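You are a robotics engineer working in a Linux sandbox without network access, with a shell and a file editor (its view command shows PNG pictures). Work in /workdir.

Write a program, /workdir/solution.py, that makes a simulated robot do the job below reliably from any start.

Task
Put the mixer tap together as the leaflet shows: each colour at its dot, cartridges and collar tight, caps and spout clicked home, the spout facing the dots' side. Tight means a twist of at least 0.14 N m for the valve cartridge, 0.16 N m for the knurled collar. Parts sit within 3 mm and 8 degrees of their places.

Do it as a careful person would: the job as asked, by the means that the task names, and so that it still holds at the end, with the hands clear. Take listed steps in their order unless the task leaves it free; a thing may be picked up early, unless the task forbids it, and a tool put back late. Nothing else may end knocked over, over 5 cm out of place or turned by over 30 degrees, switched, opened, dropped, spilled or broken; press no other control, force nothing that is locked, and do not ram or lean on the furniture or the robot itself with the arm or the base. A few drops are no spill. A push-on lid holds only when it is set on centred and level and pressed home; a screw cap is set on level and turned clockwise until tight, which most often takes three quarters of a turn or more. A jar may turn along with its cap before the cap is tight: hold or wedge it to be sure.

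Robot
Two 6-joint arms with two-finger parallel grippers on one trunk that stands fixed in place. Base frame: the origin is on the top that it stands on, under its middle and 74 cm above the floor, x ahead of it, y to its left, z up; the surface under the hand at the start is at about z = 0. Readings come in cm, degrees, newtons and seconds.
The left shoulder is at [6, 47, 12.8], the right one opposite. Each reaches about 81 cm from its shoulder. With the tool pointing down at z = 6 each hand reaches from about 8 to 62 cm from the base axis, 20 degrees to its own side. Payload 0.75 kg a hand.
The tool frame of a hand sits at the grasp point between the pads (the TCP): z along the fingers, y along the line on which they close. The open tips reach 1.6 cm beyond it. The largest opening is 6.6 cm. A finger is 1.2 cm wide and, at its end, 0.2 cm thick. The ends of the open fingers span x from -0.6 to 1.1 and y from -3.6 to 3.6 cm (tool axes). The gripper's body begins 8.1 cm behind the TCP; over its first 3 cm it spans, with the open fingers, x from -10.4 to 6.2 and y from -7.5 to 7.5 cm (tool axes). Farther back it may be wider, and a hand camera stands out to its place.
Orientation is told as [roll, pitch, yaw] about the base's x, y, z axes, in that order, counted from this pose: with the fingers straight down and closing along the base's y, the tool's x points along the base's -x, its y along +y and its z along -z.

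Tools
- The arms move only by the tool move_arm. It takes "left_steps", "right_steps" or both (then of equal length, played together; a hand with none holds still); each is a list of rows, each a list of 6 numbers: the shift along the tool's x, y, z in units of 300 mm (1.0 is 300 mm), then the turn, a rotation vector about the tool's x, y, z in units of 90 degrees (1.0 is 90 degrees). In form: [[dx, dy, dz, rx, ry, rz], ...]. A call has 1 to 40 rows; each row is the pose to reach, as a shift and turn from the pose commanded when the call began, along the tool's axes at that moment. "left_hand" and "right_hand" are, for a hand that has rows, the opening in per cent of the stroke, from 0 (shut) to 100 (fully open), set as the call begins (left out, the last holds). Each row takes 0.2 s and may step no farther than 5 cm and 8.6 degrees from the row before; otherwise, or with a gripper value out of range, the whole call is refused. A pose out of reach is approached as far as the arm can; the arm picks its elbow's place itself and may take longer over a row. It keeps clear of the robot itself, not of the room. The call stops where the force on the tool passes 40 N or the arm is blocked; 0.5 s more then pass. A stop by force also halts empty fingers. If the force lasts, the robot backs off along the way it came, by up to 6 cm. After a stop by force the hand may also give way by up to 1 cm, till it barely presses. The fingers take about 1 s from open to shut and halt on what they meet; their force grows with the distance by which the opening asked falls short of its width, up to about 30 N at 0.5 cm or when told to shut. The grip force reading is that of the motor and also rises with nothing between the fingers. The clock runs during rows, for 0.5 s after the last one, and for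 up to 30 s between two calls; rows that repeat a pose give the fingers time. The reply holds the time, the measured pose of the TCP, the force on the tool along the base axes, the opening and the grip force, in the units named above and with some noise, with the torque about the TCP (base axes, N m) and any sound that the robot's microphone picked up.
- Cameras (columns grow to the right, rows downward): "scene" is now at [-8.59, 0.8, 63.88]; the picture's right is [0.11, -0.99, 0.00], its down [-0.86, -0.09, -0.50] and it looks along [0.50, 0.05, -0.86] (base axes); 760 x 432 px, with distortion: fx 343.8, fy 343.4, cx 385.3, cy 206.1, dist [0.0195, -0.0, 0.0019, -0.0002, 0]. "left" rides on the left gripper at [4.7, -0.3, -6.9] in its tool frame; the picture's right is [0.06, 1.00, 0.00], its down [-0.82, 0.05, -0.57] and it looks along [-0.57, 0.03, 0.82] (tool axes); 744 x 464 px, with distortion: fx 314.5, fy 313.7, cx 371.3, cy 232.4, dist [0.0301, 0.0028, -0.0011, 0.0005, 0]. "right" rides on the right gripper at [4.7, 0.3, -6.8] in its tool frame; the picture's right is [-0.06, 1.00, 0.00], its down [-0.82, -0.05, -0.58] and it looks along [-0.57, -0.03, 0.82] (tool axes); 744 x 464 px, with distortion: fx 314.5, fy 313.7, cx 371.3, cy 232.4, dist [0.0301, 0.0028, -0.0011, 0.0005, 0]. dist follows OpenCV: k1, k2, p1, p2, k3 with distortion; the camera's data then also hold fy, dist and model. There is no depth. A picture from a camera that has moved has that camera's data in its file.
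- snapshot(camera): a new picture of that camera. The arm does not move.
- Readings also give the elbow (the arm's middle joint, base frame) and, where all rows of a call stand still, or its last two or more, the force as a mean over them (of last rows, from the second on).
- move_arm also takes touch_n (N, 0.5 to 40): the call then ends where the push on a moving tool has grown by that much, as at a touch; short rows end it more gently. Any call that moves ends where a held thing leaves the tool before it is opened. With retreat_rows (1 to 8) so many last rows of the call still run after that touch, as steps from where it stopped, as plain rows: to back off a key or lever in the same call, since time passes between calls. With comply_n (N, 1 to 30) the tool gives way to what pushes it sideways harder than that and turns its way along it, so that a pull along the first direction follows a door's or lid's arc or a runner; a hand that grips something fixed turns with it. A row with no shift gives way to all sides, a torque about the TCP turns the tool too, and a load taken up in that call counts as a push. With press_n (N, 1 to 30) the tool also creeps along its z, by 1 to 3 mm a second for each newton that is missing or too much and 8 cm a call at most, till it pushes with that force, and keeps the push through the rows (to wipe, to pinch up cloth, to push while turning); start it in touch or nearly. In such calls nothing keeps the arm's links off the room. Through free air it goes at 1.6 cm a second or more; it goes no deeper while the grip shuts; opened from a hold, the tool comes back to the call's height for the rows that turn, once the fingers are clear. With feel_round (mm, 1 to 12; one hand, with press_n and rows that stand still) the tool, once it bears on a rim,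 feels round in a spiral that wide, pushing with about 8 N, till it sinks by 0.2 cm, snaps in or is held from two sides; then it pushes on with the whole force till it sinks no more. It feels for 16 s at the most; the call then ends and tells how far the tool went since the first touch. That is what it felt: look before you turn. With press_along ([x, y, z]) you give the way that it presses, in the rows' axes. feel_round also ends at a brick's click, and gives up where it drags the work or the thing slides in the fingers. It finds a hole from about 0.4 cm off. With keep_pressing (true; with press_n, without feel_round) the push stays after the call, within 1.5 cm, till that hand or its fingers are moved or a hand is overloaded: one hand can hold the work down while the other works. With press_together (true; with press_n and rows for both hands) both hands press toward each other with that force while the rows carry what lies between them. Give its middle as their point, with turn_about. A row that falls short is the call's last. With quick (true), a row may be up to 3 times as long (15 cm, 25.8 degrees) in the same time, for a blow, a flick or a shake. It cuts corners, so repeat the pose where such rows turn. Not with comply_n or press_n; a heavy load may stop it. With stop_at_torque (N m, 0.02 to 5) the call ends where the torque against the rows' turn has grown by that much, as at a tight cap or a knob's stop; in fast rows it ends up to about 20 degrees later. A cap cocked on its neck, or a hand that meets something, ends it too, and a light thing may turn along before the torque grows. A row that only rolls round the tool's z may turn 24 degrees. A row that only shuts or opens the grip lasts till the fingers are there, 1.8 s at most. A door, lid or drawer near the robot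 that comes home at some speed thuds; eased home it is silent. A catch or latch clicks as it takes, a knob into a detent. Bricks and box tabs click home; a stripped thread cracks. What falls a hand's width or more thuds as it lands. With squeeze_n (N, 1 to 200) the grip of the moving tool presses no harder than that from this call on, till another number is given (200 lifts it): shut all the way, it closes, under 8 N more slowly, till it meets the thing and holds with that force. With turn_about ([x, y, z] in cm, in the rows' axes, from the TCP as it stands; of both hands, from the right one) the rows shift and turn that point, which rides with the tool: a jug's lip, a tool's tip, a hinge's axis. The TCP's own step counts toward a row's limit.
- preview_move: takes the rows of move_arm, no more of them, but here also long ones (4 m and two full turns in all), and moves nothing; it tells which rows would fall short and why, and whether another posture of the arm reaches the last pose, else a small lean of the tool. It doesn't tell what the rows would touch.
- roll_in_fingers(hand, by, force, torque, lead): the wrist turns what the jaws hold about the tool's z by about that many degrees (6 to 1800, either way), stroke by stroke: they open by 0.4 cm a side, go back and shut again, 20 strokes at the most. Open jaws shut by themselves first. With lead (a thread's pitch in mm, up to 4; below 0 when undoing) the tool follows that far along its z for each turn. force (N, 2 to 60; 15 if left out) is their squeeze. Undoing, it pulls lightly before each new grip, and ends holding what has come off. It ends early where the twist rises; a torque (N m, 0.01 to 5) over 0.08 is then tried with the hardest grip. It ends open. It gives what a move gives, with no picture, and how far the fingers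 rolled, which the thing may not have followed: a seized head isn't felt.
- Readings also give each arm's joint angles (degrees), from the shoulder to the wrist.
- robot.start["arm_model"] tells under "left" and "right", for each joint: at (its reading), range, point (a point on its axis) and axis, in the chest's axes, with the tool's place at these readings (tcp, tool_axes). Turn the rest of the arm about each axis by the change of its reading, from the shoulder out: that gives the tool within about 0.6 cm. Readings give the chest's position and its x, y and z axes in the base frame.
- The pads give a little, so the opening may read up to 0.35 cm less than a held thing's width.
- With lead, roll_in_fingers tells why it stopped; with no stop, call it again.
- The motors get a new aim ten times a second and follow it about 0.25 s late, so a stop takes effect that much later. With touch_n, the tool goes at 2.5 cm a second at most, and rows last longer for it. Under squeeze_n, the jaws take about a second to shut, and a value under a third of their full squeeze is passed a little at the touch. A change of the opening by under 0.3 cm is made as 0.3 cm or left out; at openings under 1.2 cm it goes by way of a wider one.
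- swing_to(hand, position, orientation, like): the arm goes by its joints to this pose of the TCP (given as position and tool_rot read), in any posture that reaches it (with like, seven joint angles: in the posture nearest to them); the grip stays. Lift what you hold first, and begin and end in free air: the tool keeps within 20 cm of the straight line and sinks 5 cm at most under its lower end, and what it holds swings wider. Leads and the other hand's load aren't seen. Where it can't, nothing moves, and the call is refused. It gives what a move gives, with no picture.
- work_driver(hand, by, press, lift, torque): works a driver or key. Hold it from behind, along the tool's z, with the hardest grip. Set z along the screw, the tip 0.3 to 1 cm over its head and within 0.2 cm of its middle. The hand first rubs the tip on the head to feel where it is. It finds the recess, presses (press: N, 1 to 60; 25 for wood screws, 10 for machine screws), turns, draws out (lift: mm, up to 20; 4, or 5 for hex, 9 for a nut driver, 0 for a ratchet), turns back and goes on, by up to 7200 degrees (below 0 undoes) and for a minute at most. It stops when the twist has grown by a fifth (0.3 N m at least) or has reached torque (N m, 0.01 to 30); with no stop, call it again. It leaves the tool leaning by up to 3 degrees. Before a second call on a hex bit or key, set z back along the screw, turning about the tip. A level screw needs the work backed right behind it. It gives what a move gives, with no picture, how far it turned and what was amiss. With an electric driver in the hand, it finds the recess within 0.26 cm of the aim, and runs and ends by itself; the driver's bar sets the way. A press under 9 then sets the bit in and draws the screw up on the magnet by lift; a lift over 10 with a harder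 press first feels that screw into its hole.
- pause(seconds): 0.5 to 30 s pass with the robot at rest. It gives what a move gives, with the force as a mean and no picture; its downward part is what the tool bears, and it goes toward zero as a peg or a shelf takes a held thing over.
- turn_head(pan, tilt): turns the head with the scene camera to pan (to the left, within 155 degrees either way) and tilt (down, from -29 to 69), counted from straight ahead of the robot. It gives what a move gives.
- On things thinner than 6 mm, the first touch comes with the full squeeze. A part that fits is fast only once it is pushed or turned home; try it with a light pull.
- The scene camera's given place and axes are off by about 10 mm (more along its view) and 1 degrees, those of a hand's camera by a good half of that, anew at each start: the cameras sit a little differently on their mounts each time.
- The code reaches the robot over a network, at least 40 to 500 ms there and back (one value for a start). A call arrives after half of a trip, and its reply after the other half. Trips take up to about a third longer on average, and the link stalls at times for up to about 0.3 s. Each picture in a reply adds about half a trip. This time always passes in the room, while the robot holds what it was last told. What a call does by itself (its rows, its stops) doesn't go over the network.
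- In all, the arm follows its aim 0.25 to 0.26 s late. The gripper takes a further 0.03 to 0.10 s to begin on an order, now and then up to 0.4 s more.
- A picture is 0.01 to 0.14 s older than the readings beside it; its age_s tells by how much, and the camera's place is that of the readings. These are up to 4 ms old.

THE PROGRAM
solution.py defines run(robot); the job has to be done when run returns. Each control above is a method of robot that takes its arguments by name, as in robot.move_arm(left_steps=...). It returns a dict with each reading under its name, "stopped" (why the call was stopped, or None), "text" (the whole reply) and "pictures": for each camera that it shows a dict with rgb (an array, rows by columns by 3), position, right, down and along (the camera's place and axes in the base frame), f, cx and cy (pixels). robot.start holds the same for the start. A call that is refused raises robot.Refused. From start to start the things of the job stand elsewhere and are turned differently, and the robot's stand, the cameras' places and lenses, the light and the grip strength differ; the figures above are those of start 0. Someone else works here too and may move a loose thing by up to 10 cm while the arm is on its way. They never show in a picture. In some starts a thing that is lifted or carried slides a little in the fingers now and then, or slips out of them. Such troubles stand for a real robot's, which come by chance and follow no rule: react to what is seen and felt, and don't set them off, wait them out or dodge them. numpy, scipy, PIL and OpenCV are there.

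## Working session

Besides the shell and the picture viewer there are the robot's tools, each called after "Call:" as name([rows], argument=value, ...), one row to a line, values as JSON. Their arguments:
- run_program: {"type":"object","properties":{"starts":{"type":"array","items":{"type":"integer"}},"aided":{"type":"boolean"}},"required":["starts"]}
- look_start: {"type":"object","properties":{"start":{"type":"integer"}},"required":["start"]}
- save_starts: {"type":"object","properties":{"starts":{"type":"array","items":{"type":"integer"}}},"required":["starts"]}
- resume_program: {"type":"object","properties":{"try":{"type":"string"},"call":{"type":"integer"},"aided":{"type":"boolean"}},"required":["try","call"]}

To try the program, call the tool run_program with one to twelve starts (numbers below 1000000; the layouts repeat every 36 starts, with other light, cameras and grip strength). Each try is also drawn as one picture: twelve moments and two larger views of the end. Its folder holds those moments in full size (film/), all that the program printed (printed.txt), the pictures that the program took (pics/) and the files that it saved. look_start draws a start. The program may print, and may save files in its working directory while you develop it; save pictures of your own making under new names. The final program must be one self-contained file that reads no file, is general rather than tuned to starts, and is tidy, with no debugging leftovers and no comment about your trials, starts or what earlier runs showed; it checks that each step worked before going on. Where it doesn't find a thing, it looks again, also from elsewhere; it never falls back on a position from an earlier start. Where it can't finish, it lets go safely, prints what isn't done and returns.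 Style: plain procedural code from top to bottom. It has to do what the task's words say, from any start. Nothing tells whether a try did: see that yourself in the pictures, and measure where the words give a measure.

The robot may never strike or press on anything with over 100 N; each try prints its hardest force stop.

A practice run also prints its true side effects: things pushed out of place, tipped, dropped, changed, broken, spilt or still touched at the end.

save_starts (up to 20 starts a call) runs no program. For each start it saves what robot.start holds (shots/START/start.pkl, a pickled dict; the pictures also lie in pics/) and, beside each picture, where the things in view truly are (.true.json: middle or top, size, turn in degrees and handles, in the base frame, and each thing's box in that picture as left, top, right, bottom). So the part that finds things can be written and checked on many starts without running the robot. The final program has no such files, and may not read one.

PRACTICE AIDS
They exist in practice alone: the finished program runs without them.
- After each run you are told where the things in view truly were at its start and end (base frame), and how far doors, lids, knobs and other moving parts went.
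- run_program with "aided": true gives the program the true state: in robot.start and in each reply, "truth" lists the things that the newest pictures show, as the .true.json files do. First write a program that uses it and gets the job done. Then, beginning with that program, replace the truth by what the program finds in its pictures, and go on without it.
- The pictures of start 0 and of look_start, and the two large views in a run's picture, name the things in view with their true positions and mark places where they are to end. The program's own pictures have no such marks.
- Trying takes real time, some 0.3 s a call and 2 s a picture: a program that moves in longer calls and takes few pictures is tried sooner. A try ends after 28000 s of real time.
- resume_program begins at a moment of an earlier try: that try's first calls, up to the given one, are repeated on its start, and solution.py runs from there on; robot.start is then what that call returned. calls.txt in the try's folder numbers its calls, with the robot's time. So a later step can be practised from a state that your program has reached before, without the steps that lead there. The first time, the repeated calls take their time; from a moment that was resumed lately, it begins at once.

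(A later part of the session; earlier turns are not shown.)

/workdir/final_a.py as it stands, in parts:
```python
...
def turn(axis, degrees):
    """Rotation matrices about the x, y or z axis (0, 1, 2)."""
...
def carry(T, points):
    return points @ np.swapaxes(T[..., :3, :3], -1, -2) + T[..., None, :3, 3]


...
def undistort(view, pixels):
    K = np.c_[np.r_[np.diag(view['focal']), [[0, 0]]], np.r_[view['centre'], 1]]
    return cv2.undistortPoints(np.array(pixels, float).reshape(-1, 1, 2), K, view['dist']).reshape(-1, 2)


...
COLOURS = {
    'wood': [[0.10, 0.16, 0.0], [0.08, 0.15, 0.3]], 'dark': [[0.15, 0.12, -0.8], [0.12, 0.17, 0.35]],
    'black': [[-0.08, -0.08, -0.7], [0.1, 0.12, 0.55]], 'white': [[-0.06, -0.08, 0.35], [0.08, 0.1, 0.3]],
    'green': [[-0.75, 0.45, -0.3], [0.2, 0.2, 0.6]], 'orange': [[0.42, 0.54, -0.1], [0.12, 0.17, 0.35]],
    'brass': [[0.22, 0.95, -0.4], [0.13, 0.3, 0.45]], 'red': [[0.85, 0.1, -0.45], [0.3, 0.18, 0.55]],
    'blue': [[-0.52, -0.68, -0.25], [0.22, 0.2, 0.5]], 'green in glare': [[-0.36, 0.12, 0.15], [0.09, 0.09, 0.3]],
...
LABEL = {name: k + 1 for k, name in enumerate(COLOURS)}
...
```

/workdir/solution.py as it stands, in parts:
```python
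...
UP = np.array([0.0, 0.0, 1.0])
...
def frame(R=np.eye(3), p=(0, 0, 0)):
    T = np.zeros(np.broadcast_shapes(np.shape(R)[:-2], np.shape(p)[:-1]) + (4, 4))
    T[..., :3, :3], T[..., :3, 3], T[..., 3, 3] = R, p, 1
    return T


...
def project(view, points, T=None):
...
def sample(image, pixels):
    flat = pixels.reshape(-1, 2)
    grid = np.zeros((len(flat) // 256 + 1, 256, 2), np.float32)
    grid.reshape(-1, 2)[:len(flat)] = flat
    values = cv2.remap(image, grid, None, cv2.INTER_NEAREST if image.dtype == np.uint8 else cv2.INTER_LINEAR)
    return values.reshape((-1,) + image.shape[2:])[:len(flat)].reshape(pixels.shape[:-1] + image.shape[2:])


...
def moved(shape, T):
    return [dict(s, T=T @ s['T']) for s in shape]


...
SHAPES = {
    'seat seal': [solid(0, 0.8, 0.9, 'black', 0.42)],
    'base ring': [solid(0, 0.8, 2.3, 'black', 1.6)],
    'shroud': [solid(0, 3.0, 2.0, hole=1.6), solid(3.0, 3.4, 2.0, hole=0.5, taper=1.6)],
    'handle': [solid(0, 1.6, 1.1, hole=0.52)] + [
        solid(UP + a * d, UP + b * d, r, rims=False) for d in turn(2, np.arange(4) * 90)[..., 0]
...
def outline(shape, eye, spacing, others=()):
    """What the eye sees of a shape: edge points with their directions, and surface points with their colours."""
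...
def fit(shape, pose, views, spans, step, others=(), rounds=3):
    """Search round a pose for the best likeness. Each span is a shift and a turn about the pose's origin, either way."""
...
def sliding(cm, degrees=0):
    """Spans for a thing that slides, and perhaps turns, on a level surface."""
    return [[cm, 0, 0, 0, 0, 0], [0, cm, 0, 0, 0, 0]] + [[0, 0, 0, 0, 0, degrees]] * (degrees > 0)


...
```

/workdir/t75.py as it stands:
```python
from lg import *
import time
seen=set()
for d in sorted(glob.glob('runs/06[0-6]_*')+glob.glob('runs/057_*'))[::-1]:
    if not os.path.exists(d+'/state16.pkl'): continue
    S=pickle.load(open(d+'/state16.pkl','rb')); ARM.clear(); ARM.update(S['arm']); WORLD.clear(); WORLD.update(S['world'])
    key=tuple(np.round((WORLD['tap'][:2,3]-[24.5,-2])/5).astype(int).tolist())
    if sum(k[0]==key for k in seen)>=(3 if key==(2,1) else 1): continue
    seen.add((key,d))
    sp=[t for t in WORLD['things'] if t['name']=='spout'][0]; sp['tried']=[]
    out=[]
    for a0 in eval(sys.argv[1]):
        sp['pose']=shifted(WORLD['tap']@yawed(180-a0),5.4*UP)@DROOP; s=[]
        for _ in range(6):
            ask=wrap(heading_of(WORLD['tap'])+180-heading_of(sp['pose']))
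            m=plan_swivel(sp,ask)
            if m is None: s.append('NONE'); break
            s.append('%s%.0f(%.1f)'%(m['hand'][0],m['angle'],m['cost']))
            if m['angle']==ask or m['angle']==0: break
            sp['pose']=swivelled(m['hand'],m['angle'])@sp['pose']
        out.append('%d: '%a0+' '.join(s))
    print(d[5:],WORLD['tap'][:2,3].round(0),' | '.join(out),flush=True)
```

View /workdir/tmp/m158.png

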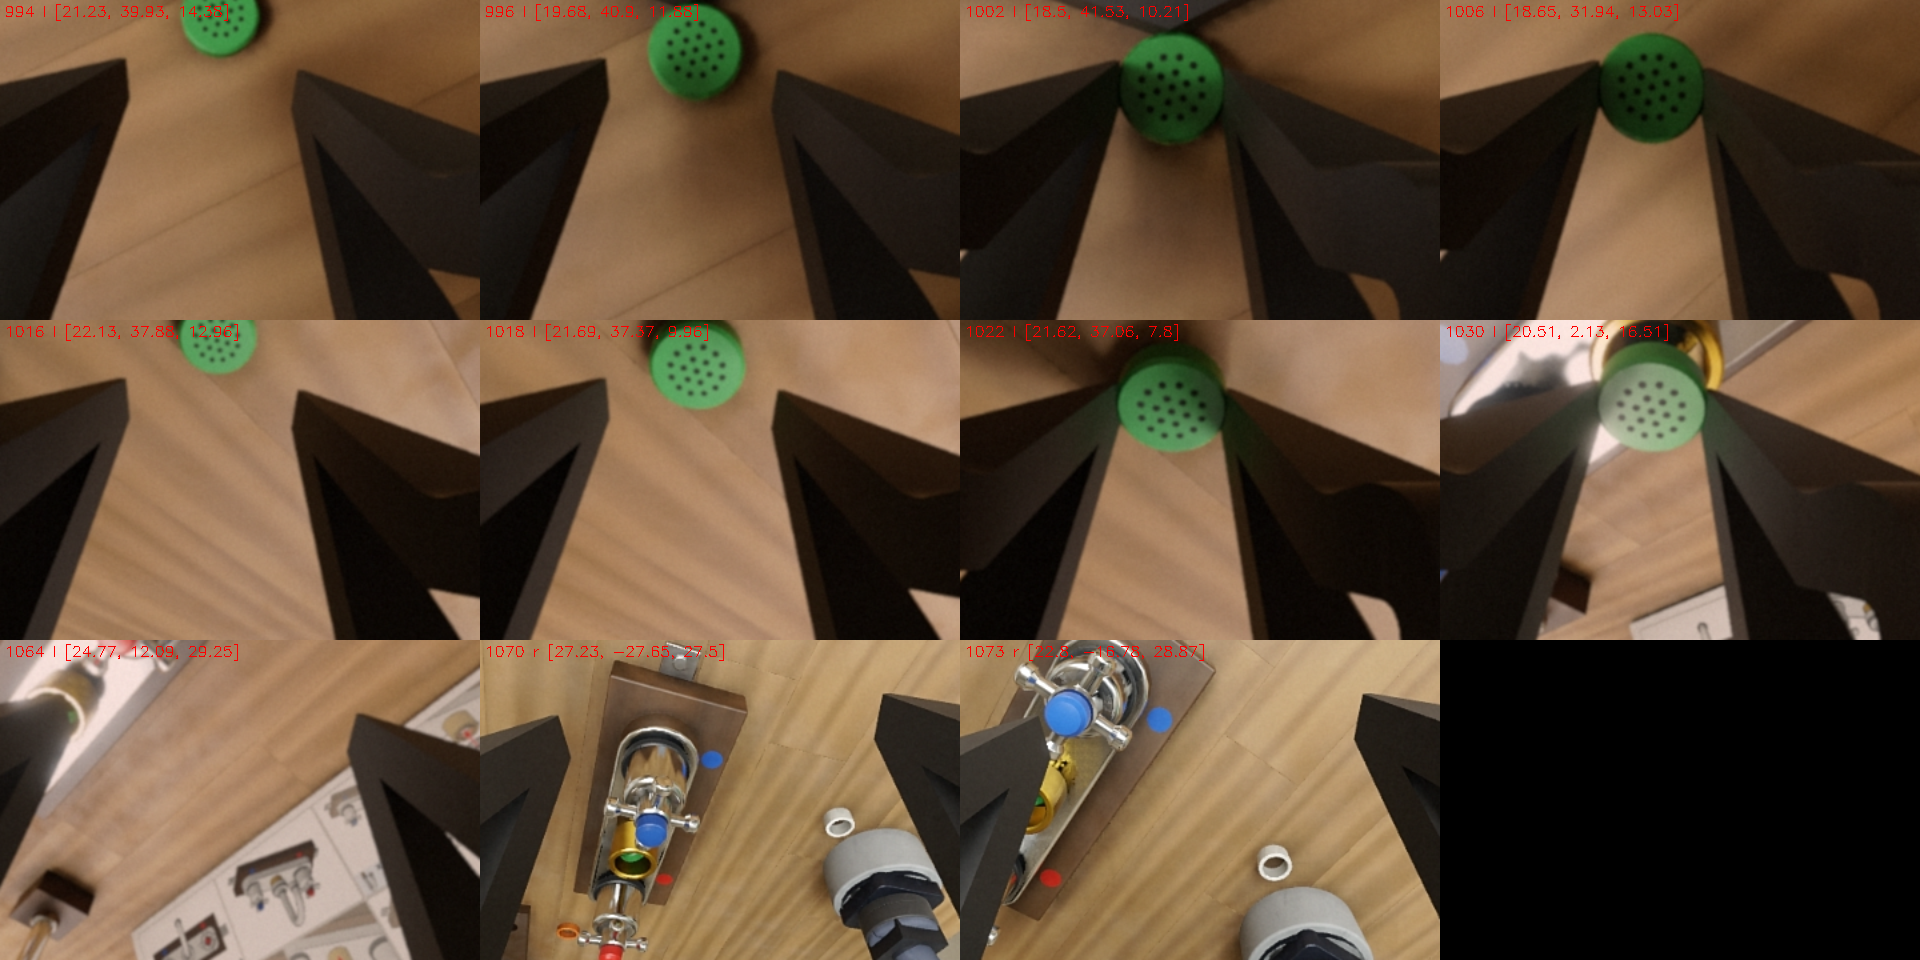

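View /workdir/tmp/m163.png

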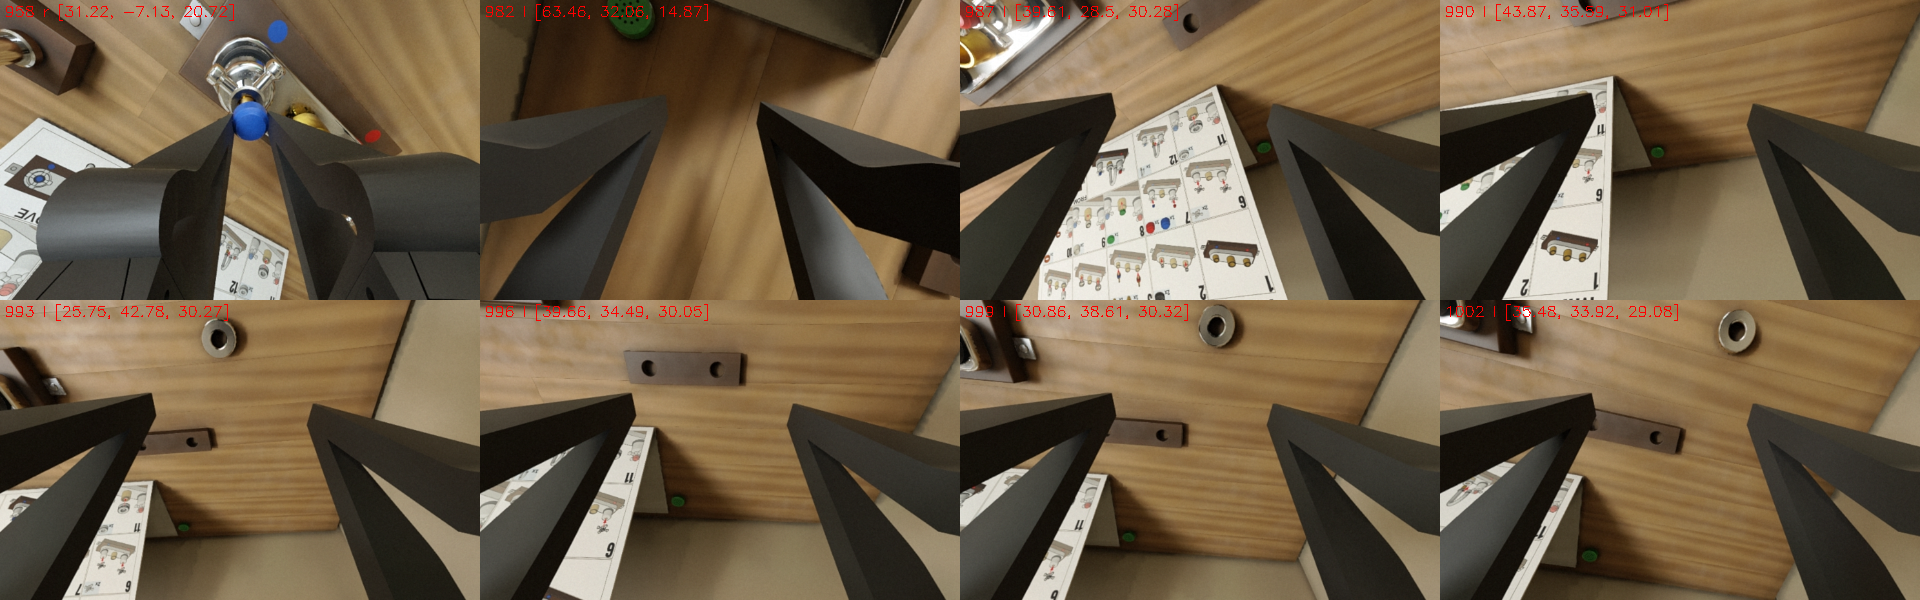

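```bash
cd /workdir && cat src/c_shapes.py; cat src/a_base.py | sed -n 1,121p | grep -n "def \|^[A-Z]"; grep -n "def look" -A22 src/b_calib.py; cat st.sh; ls runs | grep -E "start(19|55|127|13|49|121|14|50|122)$"; ls tmp/t7*.py; cat tmp/t75.py | head -30
```

```text
# ---------------------------------------------------------------- the things, as sets of round solids

def solid(start, end, radius, colour='chrome', hole=0.0, taper=None, rims=True):
    """A cylinder or cone between two points; plain numbers are heights on the z axis."""
    start, end = [np.array(p, float) if np.ndim(p) else p * UP for p in (start, end)]
    axis = (end - start) / length(end - start)
    across = np.cross([0.36, 0.48, 0.8], axis)
    across /= length(across)
    return {'T': frame(np.c_[across, np.cross(axis, across), axis], start), 'height': length(end - start),
            'radii': (radius, taper or radius), 'hole': hole, 'colour': colour, 'rims': rims}


def moved(shape, T):
    return [dict(s, T=T @ s['T']) for s in shape]


def arch(degrees):
    return np.array([ARCH_RADIUS * (1 - np.cos(np.radians(degrees))), 0, ARCH_HEIGHT + ARCH_RADIUS * np.sin(np.radians(degrees))])


ARCH_RADIUS, ARCH_HEIGHT, BOSS_SPACING = 4.3, 10.2, 7.5
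SHAPES = {
    'seat seal': [solid(0, 0.8, 0.9, 'black', 0.42)],
    'base ring': [solid(0, 0.8, 2.3, 'black', 1.6)],
    'shroud': [solid(0, 3.0, 2.0, hole=1.6), solid(3.0, 3.4, 2.0, hole=0.5, taper=1.6)],
    'handle': [solid(0, 1.6, 1.1, hole=0.52)] + [
        solid(UP + a * d, UP + b * d, r, rims=False) for d in turn(2, np.arange(4) * 90)[..., 0]
        for a, b, r in ((1.1, 2.0, 0.35), (2.05, 2.75, 0.52))],
    'strainer': [solid(0, 0.8, 1.25, 'green')],
    'bush': [solid(0, 1.4, 1.25, 'white', 0.95)],
    'spout seal': [solid(0, 0.8, 1.25, 'orange', 0.97)],
    'collar': [solid(0, 1.2, 2.2, hole=1.85), solid(1.2, 1.8, 2.2, hole=0.98, taper=2.12)],
    'spout': [solid(2.6, 3.5, 1.3), solid(3.5, ARCH_HEIGHT, 0.9, rims=False),
              solid(arch(180), arch(180) - 2.7 * UP, 0.95, rims=False)]
    + [solid(arch(a), arch(a + 20), 0.9, rims=False) for a in range(0, 180, 20)],
    'spigot': [solid(0.2, 2.6, 0.85, 'brass'), solid(2.6, 3.5, 1.3), solid(3.5, ARCH_HEIGHT, 0.9, rims=False)],
    'stand': [solid(0, 2.6, 2.5, 'dark')],
    'middle boss': [solid(4.4, 7.4, 1.77, 'brass', 1.37)],
}
for tint in ('red', 'blue'):
    SHAPES[tint + ' boss'] = [solid(4.4, 6.4, 1.46, 'brass', 1.04)]
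    SHAPES[tint + ' cap'] = [solid(0, 0.8, 0.9, tint, 0.47), solid(0.8, 1.2, 0.9, tint, taper=0.7)]
    SHAPES[tint + ' cartridge'] = [solid(0, 1.2, 0.9, 'brass'), solid(1.2, 2.4, 1.35, 'brass'),
                                   solid(2.4, 3.0, 1.2, tint), solid(3.0, 5.8, 0.4, 'brass')]
SHAPES['bosses'] = (SHAPES['middle boss'] + moved(SHAPES['red boss'], frame(p=[0, BOSS_SPACING, 0]))
                    + moved(SHAPES['blue boss'], frame(p=[0, -BOSS_SPACING, 0])))


# ---------------------------------------------------------------- finding shapes in pictures

# Mean and spread of log(red / green), log(green / blue) and log brightness, as compared with the table.
COLOURS = {
    'wood': [[0.10, 0.16, 0.0], [0.08, 0.15, 0.3]], 'dark': [[0.15, 0.12, -0.8], [0.12, 0.17, 0.35]],
    'black': [[-0.08, -0.08, -0.7], [0.1, 0.12, 0.55]], 'white': [[-0.06, -0.08, 0.35], [0.08, 0.1, 0.3]],
    'green': [[-0.75, 0.45, -0.3], [0.2, 0.2, 0.6]], 'orange': [[0.42, 0.54, -0.1], [0.12, 0.17, 0.35]],
    'brass': [[0.22, 0.95, -0.4], [0.13, 0.3, 0.45]], 'red': [[0.85, 0.1, -0.45], [0.3, 0.18, 0.55]],
    'blue': [[-0.52, -0.68, -0.25], [0.22, 0.2, 0.5]], 'green in glare': [[-0.36, 0.12, 0.15], [0.09, 0.09, 0.3]],
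}
LABEL = {name: k + 1 for k, name in enumerate(COLOURS)}


def prepare(view):
    """Add to a view the direction of its edges and its colours as compared with the table's."""
    if 'edges' in view:
        return view
    view['clear'] = clear_pixels(view)
    log = np.log(cv2.GaussianBlur(view['rgb'].astype(np.float32), (0, 0), 0.8) + 10)
    gx, gy = cv2.Sobel(log, -1, 1, 0) / 8, cv2.Sobel(log, -1, 0, 1) / 8
    xx, yy, xy = (gx * gx).mean(2), (gy * gy).mean(2), (gx * gy).mean(2)
    edges = np.dstack([xx - yy, 2 * xy]) * (view['clear'] / (xx + yy + 0.045 ** 2))[..., None]
    view['edges'] = np.round(edges * 127).astype(np.int16)
    colours = np.dstack([log[..., 0] - log[..., 1], log[..., 1] - log[..., 2], log.mean(2)])
    small, weight = colours[2::4, 2::4], view['clear'][2::4, 2::4]
    weight = weight * np.exp(-((small[..., :2] - [0.26, 0.36]) ** 2 / [0.15 ** 2, 0.2 ** 2]).sum(2)).astype(np.float32) + np.float32(1e-9)
    table = cv2.GaussianBlur(small * weight[..., None], (0, 0), 15) / cv2.GaussianBlur(weight, (0, 0), 15)[..., None]
    colours -= cv2.resize(table, colours.shape[1::-1]) * np.float32([0.5, 0.5, 1])
    misfit = [(((colours - mean) / spread) ** 2) @ np.float32([0.5] * 3) + np.log(spread).sum()
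              for mean, spread in np.float32(list(COLOURS.values()))]
    view['colours'] = np.uint8([LABEL[name.split()[0]] for name in COLOURS])[np.argmin(misfit, 0)] * view['clear']
    return view


def without_edges_of(points, view):
    """The view with no edges where it shows the things that these points fill."""
    columns, rows = project(prepare(view), points).T
    height, width = view['clear'].shape
    covered = np.histogram2d(rows, columns, (height, width), ((0, height), (0, width)))[0]
    return dict(view, edges=view['edges'] * (cv2.blur(covered, (11, 11)) < 0.001)[..., None])


def hidden(points, eye, shape):
    """Which points some solid of the shape hides from the eye."""
    T = np.array([s['T'] for s in shape])
    p = (points - T[:, None, :3, 3]) @ T[:, :3, :3]
    d = ((eye - points) / length(eye - points)[:, None]) @ T[:, :3, :3] + 1e-9
    height, outer, hole = np.array([[s['height'], min(s['radii']), s['hole']] for s in shape]).T[..., None]
    ends = np.sort([-p[..., 2] / d[..., 2], (height - p[..., 2]) / d[..., 2]], 0)
    a, b, c = (d[..., :2] ** 2).sum(2), (p * d)[..., :2].sum(2), (p[..., :2] ** 2).sum(2)
    inside = []
    for radius in (outer - 0.03, hole + 0.03 * (hole > 0)):
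        half = np.sqrt(np.maximum(b * b - a * (c - radius ** 2), 0))
        inside.append(np.maximum(np.minimum((half - b) / a, ends[1]) - np.maximum((-half - b) / a, np.maximum(ends[0], 0)), 0))
    return (inside[0] - inside[1] > 0.06).any(0)


def outline(shape, eye, spacing, others=()):
    """What the eye sees of a shape: edge points with their directions, and surface points with their colours."""
    edges, skin, colours = [], [], []
    for s in shape:
        (r0, r1), height, hole = s['radii'], s['height'], s['hole']
        angles = np.linspace(0, 2 * np.pi, max(int(6.3 * r0 / spacing), 8), endpoint=False)
        out, onward = [np.c_[np.cos(a), np.sin(a), 0 * a] for a in (angles, angles + np.pi / 2)]
        e = (eye - s['T'][:3, 3]) @ s['T'][:3, :3]
        found = []
        if s['rims']:
            found = [[r * out + z * UP, onward] for r, z in ((r0, 0), (r1, height))[r0 != r1:]]
            found += [[hole * out + height * (e[2] > 0) * UP, onward]] * (hole > 0)
        share = (np.arange(int(height / spacing + 0.5))[:, None] + 0.5) / max(int(height / spacing + 0.5), 1)
        if r0 == r1 and length(e[:2]) > 1.2 * r0:
            for a in np.arctan2(e[1], e[0]) + np.array([-1, 1]) * np.arccos(r0 / length(e[:2])):
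                found.append([[r0 * np.cos(a), r0 * np.sin(a), 0] + share * height * UP, 0 * share + UP])
        edges += [np.stack([carry(s['T'], p), d @ s['T'][:3, :3].T], 1) for p, d in found]
        if s['colour'] != 'chrome':
            top = out[::2] * (r1 + hole) / 2 + height * (e[2] > 0) * UP
            side = out[out @ e > 0.35 * length(e)] * (r0 + r1) / 2 + height / 2 * UP
            skin.append(carry(s['T'], np.r_[top[:len(top) * int(abs(e[2]) > 0.3 * length(e))], side]))
            colours += [LABEL[s['colour']]] * len(skin[-1])
    edges, skin = np.concatenate(edges), np.concatenate(skin + [np.zeros((0, 3))])
    seen = ~hidden(np.r_[edges[:, 0], skin], eye, list(shape) + list(others))
    return edges[seen[:len(edges)]], skin[seen[len(edges):]], np.array(colours)[seen[len(edges):]]


def likeness(shape, poses, views, others=(), spacing=0.3):
    """How well the views show the shape at each of some nearby poses, by edges and colours: 0 to 1."""
    middle, sums, weights = poses[len(poses) // 2], np.zeros((2, len(poses))), np.zeros((2, 1))
    back = np.linalg.inv(middle)
    for view in views:
        edges, skin, colours = outline(shape, carry(back, view['T'][None, :3, 3])[0], spacing, moved(others, back))
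        at = project(view, carry(middle, np.r_[edges[:, 0], skin]))
        clear = sample(prepare(view)['clear'], at) > 0
        along = project(view, carry(middle, edges[:, 0] + 0.01 * edges[:, 1])) - at[:len(edges)]
        angle = 2 * np.arctan2(along[:, 1], along[:, 0])
        pixels = project(view, carry(poses, np.r_[edges[:, 0], skin]))
        across = -np.c_[np.cos(angle), np.sin(angle)] * clear[:len(edges), None] / 127
        sums[0] += (sample(view['edges'], pixels[:, :len(edges)]) * across).sum((1, 2))
        sums[1] += (sample(view['colours'], pixels[:, len(edges):]) == colours) @ (1.0 * clear[len(edges):])
        weights[:, 0] += clear[:len(edges)].sum(), clear[len(edges):].sum()
    edges, colours = (sums + [[0], [1]]) / (weights + [[8], [1]])
    return edges * (0.3 + 0.7 * colours)


def fit(shape, pose, views, spans, step, others=(), rounds=3):
    """Search round a pose for the best likeness. Each span is a shift and a turn about the pose's origin, either way."""
    spans = np.array(spans, float)
    size = max(length(s['T'][:3, 3]) + s['radii'][0] for s in shape)
    reach = length(spans[:, :3]) + np.radians(length(spans[:, 3:])) * size
    for _ in range(rounds):
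        counts = np.ceil(reach / step - 1e-6).astype(int)
        grid = np.stack(np.meshgrid(*[np.linspace(-1, 1, 2 * n + 1) for n in counts], indexing='ij'), -1).reshape(-1, len(spans)) @ spans
        poses = frame(Rotation.from_rotvec(grid[:, 3:], degrees=True).as_matrix() @ pose[:3, :3], pose[:3, 3] + grid[:, :3])
        scores = likeness(shape, poses, views, others, np.clip(3 * step, 0.15, 0.5))
        pose, spans, reach, step = poses[scores.argmax()], spans / counts[:, None] * 0.8, reach / counts * 0.8, step * 0.4
    return pose, scores.max()


def sliding(cm, degrees=0):
    """Spans for a thing that slides, and perhaps turns, on a level surface."""
    return [[cm, 0, 0, 0, 0, 0], [0, cm, 0, 0, 0, 0]] + [[0, 0, 0, 0, 0, degrees]] * (degrees > 0)


def best_views(views, point, count):
    """The views that show the surroundings of a point largest."""
    around = point + 1.2 * turn(2, np.arange(4) * 90)[..., 0]
    views = [v for v in views if sample(prepare(v)['clear'], project(v, around)).all() and v['T'][2, 3] > point[2] + 3]
    return sorted(views, key=lambda v: length(v['T'][:3, 3] - point) ** 2 / (v['T'][2, 3] - point[2]))[:count]


def plan_view(views, grid):
    """For level points: how much the views show there of edges (0) and of each colour (its label)."""
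    total, weights = np.zeros(grid.shape[:2] + (len(LABEL) + 1,)), 1e-9
    for view in views:
        pixels, sight = project(prepare(view), grid), view['T'][:3, 3] - grid
        labels = sample(view['colours'], pixels)
        weight = (labels > 0) * np.maximum(sight[..., 2] / length(sight) - 0.4, 0) / length(sight)
        shares = 1.0 * (labels[..., None] == np.arange(len(LABEL) + 1))
        shares[..., 0] = length(sample(view['edges'], pixels) / 127)
        total, weights = total + shares * weight[..., None], weights + weight
    return total / weights[..., None]
14:SIDE = {'left': -1, 'right': 1}
15:UPPER_ARM, FOREARM, HAND_LENGTH, ELBOW_BEND = 30.585, 30.0, 19.97, 11.23
16:JOINT_LOW = np.array([-60, -100, 24, -150, 12, -170])
17:JOINT_HIGH = np.array([74.5, 67, 168, 150, 122, 170])
18:FULL_OPENING = 6.6
19:DOWN = np.diag([-1.0, 1.0, -1.0])
20:UP = np.array([0.0, 0.0, 1.0])
21:ARM = {}
24:def turn(axis, degrees):
36:def frame(R=np.eye(3), p=(0, 0, 0)):
42:def twist(v):
47:def rotvec(R):
51:def carry(T, points):
55:def shifted(T, shift):
59:def length(v):
63:def wrap(degrees, period=360):
67:def heading_of(T):
71:def tip_frame(p, heading, pitch=0.0):
76:def shoulder(hand):
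80:def forward(hand, q):
90:def inverse(hand, T):
106:def flange(hand, q):
111:def tips(hand, q=None):
115:def joints_for(hand, T):
120:def in_range(q, spare=0.0):
16:def look(robot, hand):
17-    """A picture by a hand's camera, together with its lens and the place that it was taken from."""
18-    arm, picture = ARM[hand], robot.snapshot(camera=hand)['pictures'][hand]
19-    arm['q'] = inverse(hand, stated_pose(picture) @ np.linalg.inv(arm['stated mount']))
20-    return {'hand': hand, 'q': arm['q'], 'width': arm['width'], 'T': flange(hand, arm['q']) @ arm['mount'],
21-            'rgb': np.ascontiguousarray(picture['rgb']), 'focal': np.array([picture['f'], picture.get('fy', picture['f'])]),
22-            'centre': np.array([picture['cx'], picture['cy']]), 'dist': np.array(picture.get('dist', [0] * 5), float)}
23-
24-
25-def project(view, points, T=None):
26-    T = view['T'] if T is None else T
27-    P = (points - T[:3, 3]) @ T[:3, :3]
28-    u = np.clip(P[..., :2] / np.maximum(P[..., 2:], 0.1), -3, 3)
29-    k1, k2, p1, p2 = view['dist'][:4]
30-    r = (u ** 2).sum(-1, keepdims=True)
31-    u = u * (1 + k1 * r + k2 * r * r + 2 * (u * [p2, p1]).sum(-1, keepdims=True)) + r * [p2, p1]
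32-    return u * view['focal'] + view['centre']
33-
34-
35-def undistort(view, pixels):
36-    K = np.c_[np.r_[np.diag(view['focal']), [[0, 0]]], np.r_[view['centre'], 1]]
37-    return cv2.undistortPoints(np.array(pixels, float).reshape(-1, 1, 2), K, view['dist']).reshape(-1, 2)
38-
st () 
{ 
    awk -v a="== step $2 " -v b="== step" 'index($0,a)==1{f=1;next} f&&index($0,b)==1{exit} f' runs/$1/notes.txt | grep -v "route" | cut -c1-${3:-130}
}
025_start13
026_start13
027_start13
028_start13
045_start49
045_start50
046_start55
054_start14
056_start121
056_start122
057_start127
061_start127
062_start13
062_start14
063_start13
064_start14
065_start14ls: cannot access 'tmp/t7*.py': No such file or directory
cat: tmp/t75.py: No such file or directory
```

```bash
cd /workdir && ls exp | tail -8; ls *.py | tr '\n' ' '; cat t75.py 2>/dev/null | head -30; ls runs/061_start127 | head -30; cat > t80.py <<'EOF'
import json, glob, cv2, numpy as np, sys
exec(open('solution.py').read())
def load(run, n):
    f = glob.glob(f'runs/{run}/pics/{n:03d}_*.png')[0]
    j = json.load(open(f[:-4] + '.json'))
    rgb = cv2.imread(f)[..., ::-1].copy()
    T = frame(np.c_[j['right'], j['down'], j['along']], j['position'])
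    return {'T': T, 'rgb': rgb, 'focal': np.array([j['f'], j['fy']]), 'centre': np.array([j['cx'], j['cy']]), 'dist': np.array(j['dist'], float)}
def clear_pixels(view):
    g = cv2.GaussianBlur(view['rgb'].astype(np.float32), (0, 0), 1.5)
    m = np.ones(g.shape[:2], np.uint8); m[0] = m[-1] = 0; m[:, 0] = m[:, -1] = 0
    return m
def feats(view):
    view['clear'] = clear_pixels(view)
    log = np.log(cv2.GaussianBlur(view['rgb'].astype(np.float32), (0, 0), 0.8) + 10)
    colours = np.dstack([log[..., 0] - log[..., 1], log[..., 1] - log[..., 2], log.mean(2)])
    small, weight = colours[2::4, 2::4], view['clear'][2::4, 2::4]
    weight = weight * np.exp(-((small[..., :2] - [0.26, 0.36]) ** 2 / [0.15 ** 2, 0.2 ** 2]).sum(2)).astype(np.float32) + np.float32(1e-9)
    table = cv2.GaussianBlur(small * weight[..., None], (0, 0), 15) / cv2.GaussianBlur(weight, (0, 0), 15)[..., None]
    tb = cv2.resize(table, colours.shape[1::-1])
    return colours, tb
if __name__ == '__main__':
    ims = []
    for n in [1038, 1040, 1060, 1064, 1067, 1071, 1074, 1077, 1080, 1085, 1088, 1103, 1106]:
        v = load('072_start157', n)
        p = np.array([18.4, -34.6, 0]) if n > 1050 else np.array([8.9, 1.5, 0])
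        pose, sc = fit(SHAPES['spout seal'], frame(p=p), [v], sliding(3), 0.15)
        c, tb = feats(v)
        e, skin, _ = outline(moved(SHAPES['spout seal'], pose), v['T'][:3, 3], 0.15)
        px = project(v, skin)
        f = sample(c - tb * [0.5, 0.5, 1], px); raw = sample(v['rgb'], px)
        print(n, pose[:2, 3].round(1), '%.2f' % sc, np.median(f, 0).round(2), f.std(0).round(2), np.median(raw, 0), sample(tb, px).mean(0).round(2), np.bincount(sample(v['colours'], px)))
        u = project(v, pose[None, :3, 3] + 0.4 * UP)[0].astype(int)
        ims.append(cv2.resize(np.pad(v['rgb'], ((40, 40), (40, 40), (0, 0)))[u[1]:u[1] + 80, u[0]:u[0] + 80, ::-1], (160, 160)))
    cv2.imwrite('tmp/m.png', np.hstack(ims))
EOF
python3 t80.py
```

```text
rel.py
res.py
short.py
stress.py
topple.py
twist.py
wedge.py
x.py
an.py ba.py dev.py final_a.py fing.py fing2.py fr.py geo.py kin.py lg.py lm.py meas.py mkcal.py mont.py plot.py show_ba.py showlog.py solution.py t1.py t10.py t11.py t12.py t13.py t14.py t15.py t16.py t17.py t18.py t19.py t2.py t20.py t21.py t22.py t23.py t24.py t25.py t26.py t27.py t28.py t29.py t3.py t30.py t31.py t32.py t33.py t34.py t35.py t36.py t37.py t38.py t39.py t4.py t40.py t41.py t42.py t43.py t44.py t45.py t46.py t47.py t48.py t49.py t5.py t50.py t51.py t52.py t53.py t54.py t55.py t56.py t57.py t58.py t59.py t6.py t60.py t61.py t62.py t63.py t64.py t65.py t66.py t67.py t68.py t69.py t7.py t70.py t71.py t72.py t73.py t74.py t75.py t76.py t77.py t8.py t9.py tools_mont.py from lg import *
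import time
seen=set()
for d in sorted(glob.glob('runs/06[0-6]_*')+glob.glob('runs/057_*'))[::-1]:
    if not os.path.exists(d+'/state16.pkl'): continue
    S=pickle.load(open(d+'/state16.pkl','rb')); ARM.clear(); ARM.update(S['arm']); WORLD.clear(); WORLD.update(S['world'])
    key=tuple(np.round((WORLD['tap'][:2,3]-[24.5,-2])/5).astype(int).tolist())
    if sum(k[0]==key for k in seen)>=(3 if key==(2,1) else 1): continue
    seen.add((key,d))
    sp=[t for t in WORLD['things'] if t['name']=='spout'][0]; sp['tried']=[]
    out=[]
    for a0 in eval(sys.argv[1]):
        sp['pose']=shifted(WORLD['tap']@yawed(180-a0),5.4*UP)@DROOP; s=[]
        for _ in range(6):
            ask=wrap(heading_of(WORLD['tap'])+180-heading_of(sp['pose']))
            m=plan_swivel(sp,ask)
            if m is None: s.append('NONE'); break
            s.append('%s%.0f(%.1f)'%(m['hand'][0],m['angle'],m['cost']))
            if m['angle']==ask or m['angle']==0: break
            sp['pose']=swivelled(m['hand'],m['angle'])@sp['pose']
        out.append('%d: '%a0+' '.join(s))
    print(d[5:],WORLD['tap'][:2,3].round(0),' | '.join(out),flush=True)
calls.txt
film
film.png
log.pkl
moves.pkl
notes.txt
pics
printed.txt
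solution.py
state0.pkl
state1.pkl
state10.pkl
state11.pkl
state12.pkl
state13.pkl
state14.pkl
state15.pkl
state16.pkl
state17.pkl
state2.pkl
state3.pkl
state4.pkl
state5.pkl
state6.pkl
state7.pkl
state8.pkl
state9.pkl
1038 [9.5 1.7] 0.53 [ 0.28  0.46 -0.04] [0.07 0.07 0.42] [178. 120.  60.] [0.18 0.33 4.82] [ 0  2  0  0  0  0 23  1]
1040 [9.2 1.7] 0.49 [ 0.3  0.5 -0.1] [0.04 0.08 0.39] [145.5  89.   39.5] [0.19 0.34 4.63] [ 0  0  2  0  0  0 24]
1060 [ 18.6 -34.6] 0.24 [ 0.15  0.19 -0.09] [0.13 0.16 0.28] [179.5 141.5 100.5] [0.15 0.28 5.06] [ 0 17  0  0  0  0  9]
1064 [ 19.4 -36.5] 0.29 [0.2  0.27 0.05] [0.07 0.08 0.16] [197.  151.5 100. ] [0.14 0.29 4.93] [ 0 27  0  0  0  0 17]
1067 [ 19.7 -35.6] 0.24 [0.13 0.15 0.38] [0.09 0.08 0.25] [245. 203. 151.] [0.15 0.27 4.87] [ 0 29  0  0  2  0 10]
1071 [ 19.9 -34.6] 0.27 [0.08 0.05 0.84] [0.12 0.1  0.37] [208. 178. 146.] [0.18 0.29 4.35] [ 0  2  0  0 24  0 11]
1074 [ 19.9 -34.9] 0.23 [0.11 0.1  0.25] [0.08 0.08 0.22] [234. 198. 158.] [0.12 0.22 5.04] [ 0 26  0  0  0  0  5]
1077 [ 20.2 -35.1] 0.31 [ 0.2   0.21 -0.06] [0.15 0.12 0.3 ] [172. 127.  84.] [0.13 0.23 5.  ] [ 0 21  0  0  0  0 16]
1080 [ 20.1 -35.6] 0.30 [0.18 0.17 0.07] [0.15 0.13 0.27] [188. 148. 107.] [0.13 0.26 4.91] [ 0 23  0  0  0  0 16]
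1085 [ 20.  -34.1] 0.30 [0.17 0.15 0.13] [0.23 0.16 0.42] [174.  144.5 112.5] [0.14 0.22 4.89] [ 0 23  0  0  0  0 13  0  2]
1088 [ 19.1 -36.3] 0.34 [0.17 0.23 0.03] [0.08 0.12 0.16] [204.5 162.5 110.5] [0.13 0.28 5.06] [ 0 26  0  0  0  0 14]
1103 [ 20.5 -34.8] 0.35 [0.17 0.13 0.3 ] [0.18 0.13 0.45] [212. 165. 126.] [0.15 0.24 4.84] [ 0 26  0  0  0  0 17]
1106 [ 20.2 -35.4] 0.30 [0.13 0.13 0.32] [0.19 0.18 0.46] [214. 178. 136.] [0.14 0.25 4.81] [ 0 25  0  0  1  0 15]
```

```bash
cd /workdir && cat > t81.py <<'EOF'
exec(open('t80.py').read().split("if __name__")[0])
rows = []
base = dict(COLOURS)
for proto in [None, [[0.19, 0.17, 0.25], [0.05, 0.09, 0.22]], [[0.17, 0.14, 0.3], [0.045, 0.08, 0.2]]]:
    COLOURS.clear(); COLOURS.update(base)
    if proto: COLOURS['orange in glare'] = proto
    ims, scs = [], []
    for n in [1060, 1064, 1067, 1071, 1074, 1077, 1080, 1088, 1103]:
        v = load('072_start157', n)
        pose, sc = fit(SHAPES['spout seal'], frame(p=[19, -35, 0]), [v], sliding(2.5), 0.15)
        scs.append('%.2f (%.3f)' % (sc, (v['colours'] == LABEL['orange']).mean()))
        u = project(v, pose[None, :3, 3] + 0.4 * UP)[0].astype(int)
        im = v['rgb'].copy()
        if proto: im[v['colours'] == LABEL['orange']] = [255, 0, 255]
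        ims.append(cv2.resize(np.pad(im, ((40, 40), (40, 40), (0, 0)))[u[1]:u[1] + 80, u[0]:u[0] + 80, ::-1], (200, 200)))
        if n == 1060 and not proto:
            c, tb = feats(v); f = c - tb * [0.5, 0.5, 1]
            for r in (1.1, 1.6, 0.0):
                px = project(v, carry(pose, r * turn(2, np.arange(0, 360, 30))[..., 0] + 0.8 * UP))
                print(r, sample(f, px).round(2).tolist())
    print(proto, scs); rows.append(np.hstack(ims))
cv2.imwrite('tmp/m.png', np.vstack(rows))
# wall in 163
v = load('072_start163', 982); print(v['T'][:3,3])
for n, pts in ((982, [(40/480*744, 120/300*464), (50/480*744, 30/300*464)]), (996, [(200/480*744, 213/300*464), (300/480*744, 212/300*464)])):
    v = load('072_start163', n)
    d = np.c_[undistort(v, pts), np.ones(2)] @ v['T'][:3, :3].T
    print(n, v['T'][:3, 3] - d * (v['T'][2, 3] / d[:, 2:]))
EOF
python3 t81.py; cat lg.py | head -20
```

```text
1.1 [[0.39, 0.37, -0.57], [0.27, 0.31, -0.03], [0.1, 0.12, 0.29], [0.12, 0.18, 0.12], [0.14, 0.24, -0.1], [0.12, 0.23, -0.16], [0.12, 0.2, -0.13], [0.14, 0.22, -0.11], [0.12, 0.11, 0.16], [0.08, 0.05, 0.24], [0.25, 0.29, -0.29], [0.38, 0.4, -0.75]]
1.6 [[0.03, 0.07, 0.24], [0.01, 0.07, 0.28], [0.05, 0.12, 0.15], [0.04, 0.12, 0.18], [0.07, 0.15, 0.06], [0.04, 0.14, 0.13], [0.02, 0.11, 0.15], [0.03, 0.1, 0.12], [0.04, 0.09, 0.07], [0.03, 0.08, 0.09], [0.12, 0.16, 0.03], [0.06, 0.1, 0.16]]
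0.0 [[0.08, 0.1, 0.05], [0.08, 0.1, 0.05], [0.08, 0.1, 0.05], [0.08, 0.1, 0.05], [0.08, 0.1, 0.05], [0.08, 0.1, 0.05], [0.08, 0.1, 0.05], [0.08, 0.1, 0.05], [0.08, 0.1, 0.05], [0.08, 0.1, 0.05], [0.08, 0.1, 0.05], [0.08, 0.1, 0.05]]
None ['0.24 (0.002)', '0.28 (0.000)', '0.21 (0.000)', '0.27 (0.000)', '0.27 (0.000)', '0.29 (0.002)', '0.28 (0.001)', '0.34 (0.001)', '0.35 (0.001)']
[[0.19, 0.17, 0.25], [0.05, 0.09, 0.22]] ['0.36 (0.012)', '0.51 (0.023)', '0.48 (0.014)', '0.43 (0.023)', '0.41 (0.021)', '0.45 (0.032)', '0.52 (0.017)', '0.61 (0.002)', '0.57 (0.015)']
[[0.17, 0.14, 0.3], [0.045, 0.08, 0.2]] ['0.44 (0.025)', '0.48 (0.032)', '0.47 (0.022)', '0.42 (0.025)', '0.50 (0.033)', '0.50 (0.051)', '0.56 (0.031)', '0.59 (0.002)', '0.60 (0.022)']
[63.46 32.06 14.87]
982 [[7.51961236e+01 3.61644059e+01 0.00000000e+00]
 [7.68321319e+01 3.04951741e+01 1.77635684e-15]]
996 [[75.92727674 27.86741452  0.        ]
 [70.93681099 48.60014716  0.        ]]
from dev import *
def logs(run):
    d=sorted(glob.glob(f'runs/{run}*'))[0]; L=[]
    with open(d+'/log.pkl','rb') as f:
        while 1:
            try: L.append(pickle.load(f))
            except EOFError: break
    S=pickle.load(open(d+'/state0.pkl','rb')); ARM.clear(); ARM.update(S['arm']); WORLD.clear(); WORLD.update(S['world'])
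    return L
def V(l):
    v=dict(l['view']); v['rgb']=cv2.imdecode(v['rgb'],1); return v
def tile(l,zoom=240,size=None,outl=True):
    v=V(l); n=l.get('name') or l['boss']+' boss'; sh=SHAPES[n]; pose=l['pose'] if 'pose' in l else WORLD['seats'][v['hand'],l['boss']]
    if n=='spout': sh=sh+SHAPES['spigot']; im=v['rgb'][:,:,::-1].copy(); e=outline(moved(sh,pose),v['T'][:3,3],.15)[0]; [cv2.circle(im,(int(p[0]),int(p[1])),1,(0,255,0),-1) for p in project(v,e[:,0]).clip(-1e3,1e3)]; return cv2.resize(im[:,140:604],(zoom,zoom),interpolation=cv2.INTER_AREA)[::-1,::-1].copy()
    im=draw(v,sh,pose,size=size,zoom=zoom)[::-1,::-1].copy(); cv2.putText(im,'%s %d'%(l['tag'],l['calls']),(2,12),0,.4,(0,255,255)); return im
if __name__=='__main__':
    L=logs(sys.argv[1]); ims=[tile(l,size=None if l['tag']=='seat' else 75 if 'ring' not in l['name'] and 'handle' not in l['name'] and 'collar' not in l['name'] else 110) for l in L if eval(sys.argv[2],dict(n=l.get('name',''),t=l['tag'],c=l['calls']))]
    mont(ims[:int(sys.argv[3]) if len(sys.argv)>3 else 24],6,'tmp/m.png',1)
```

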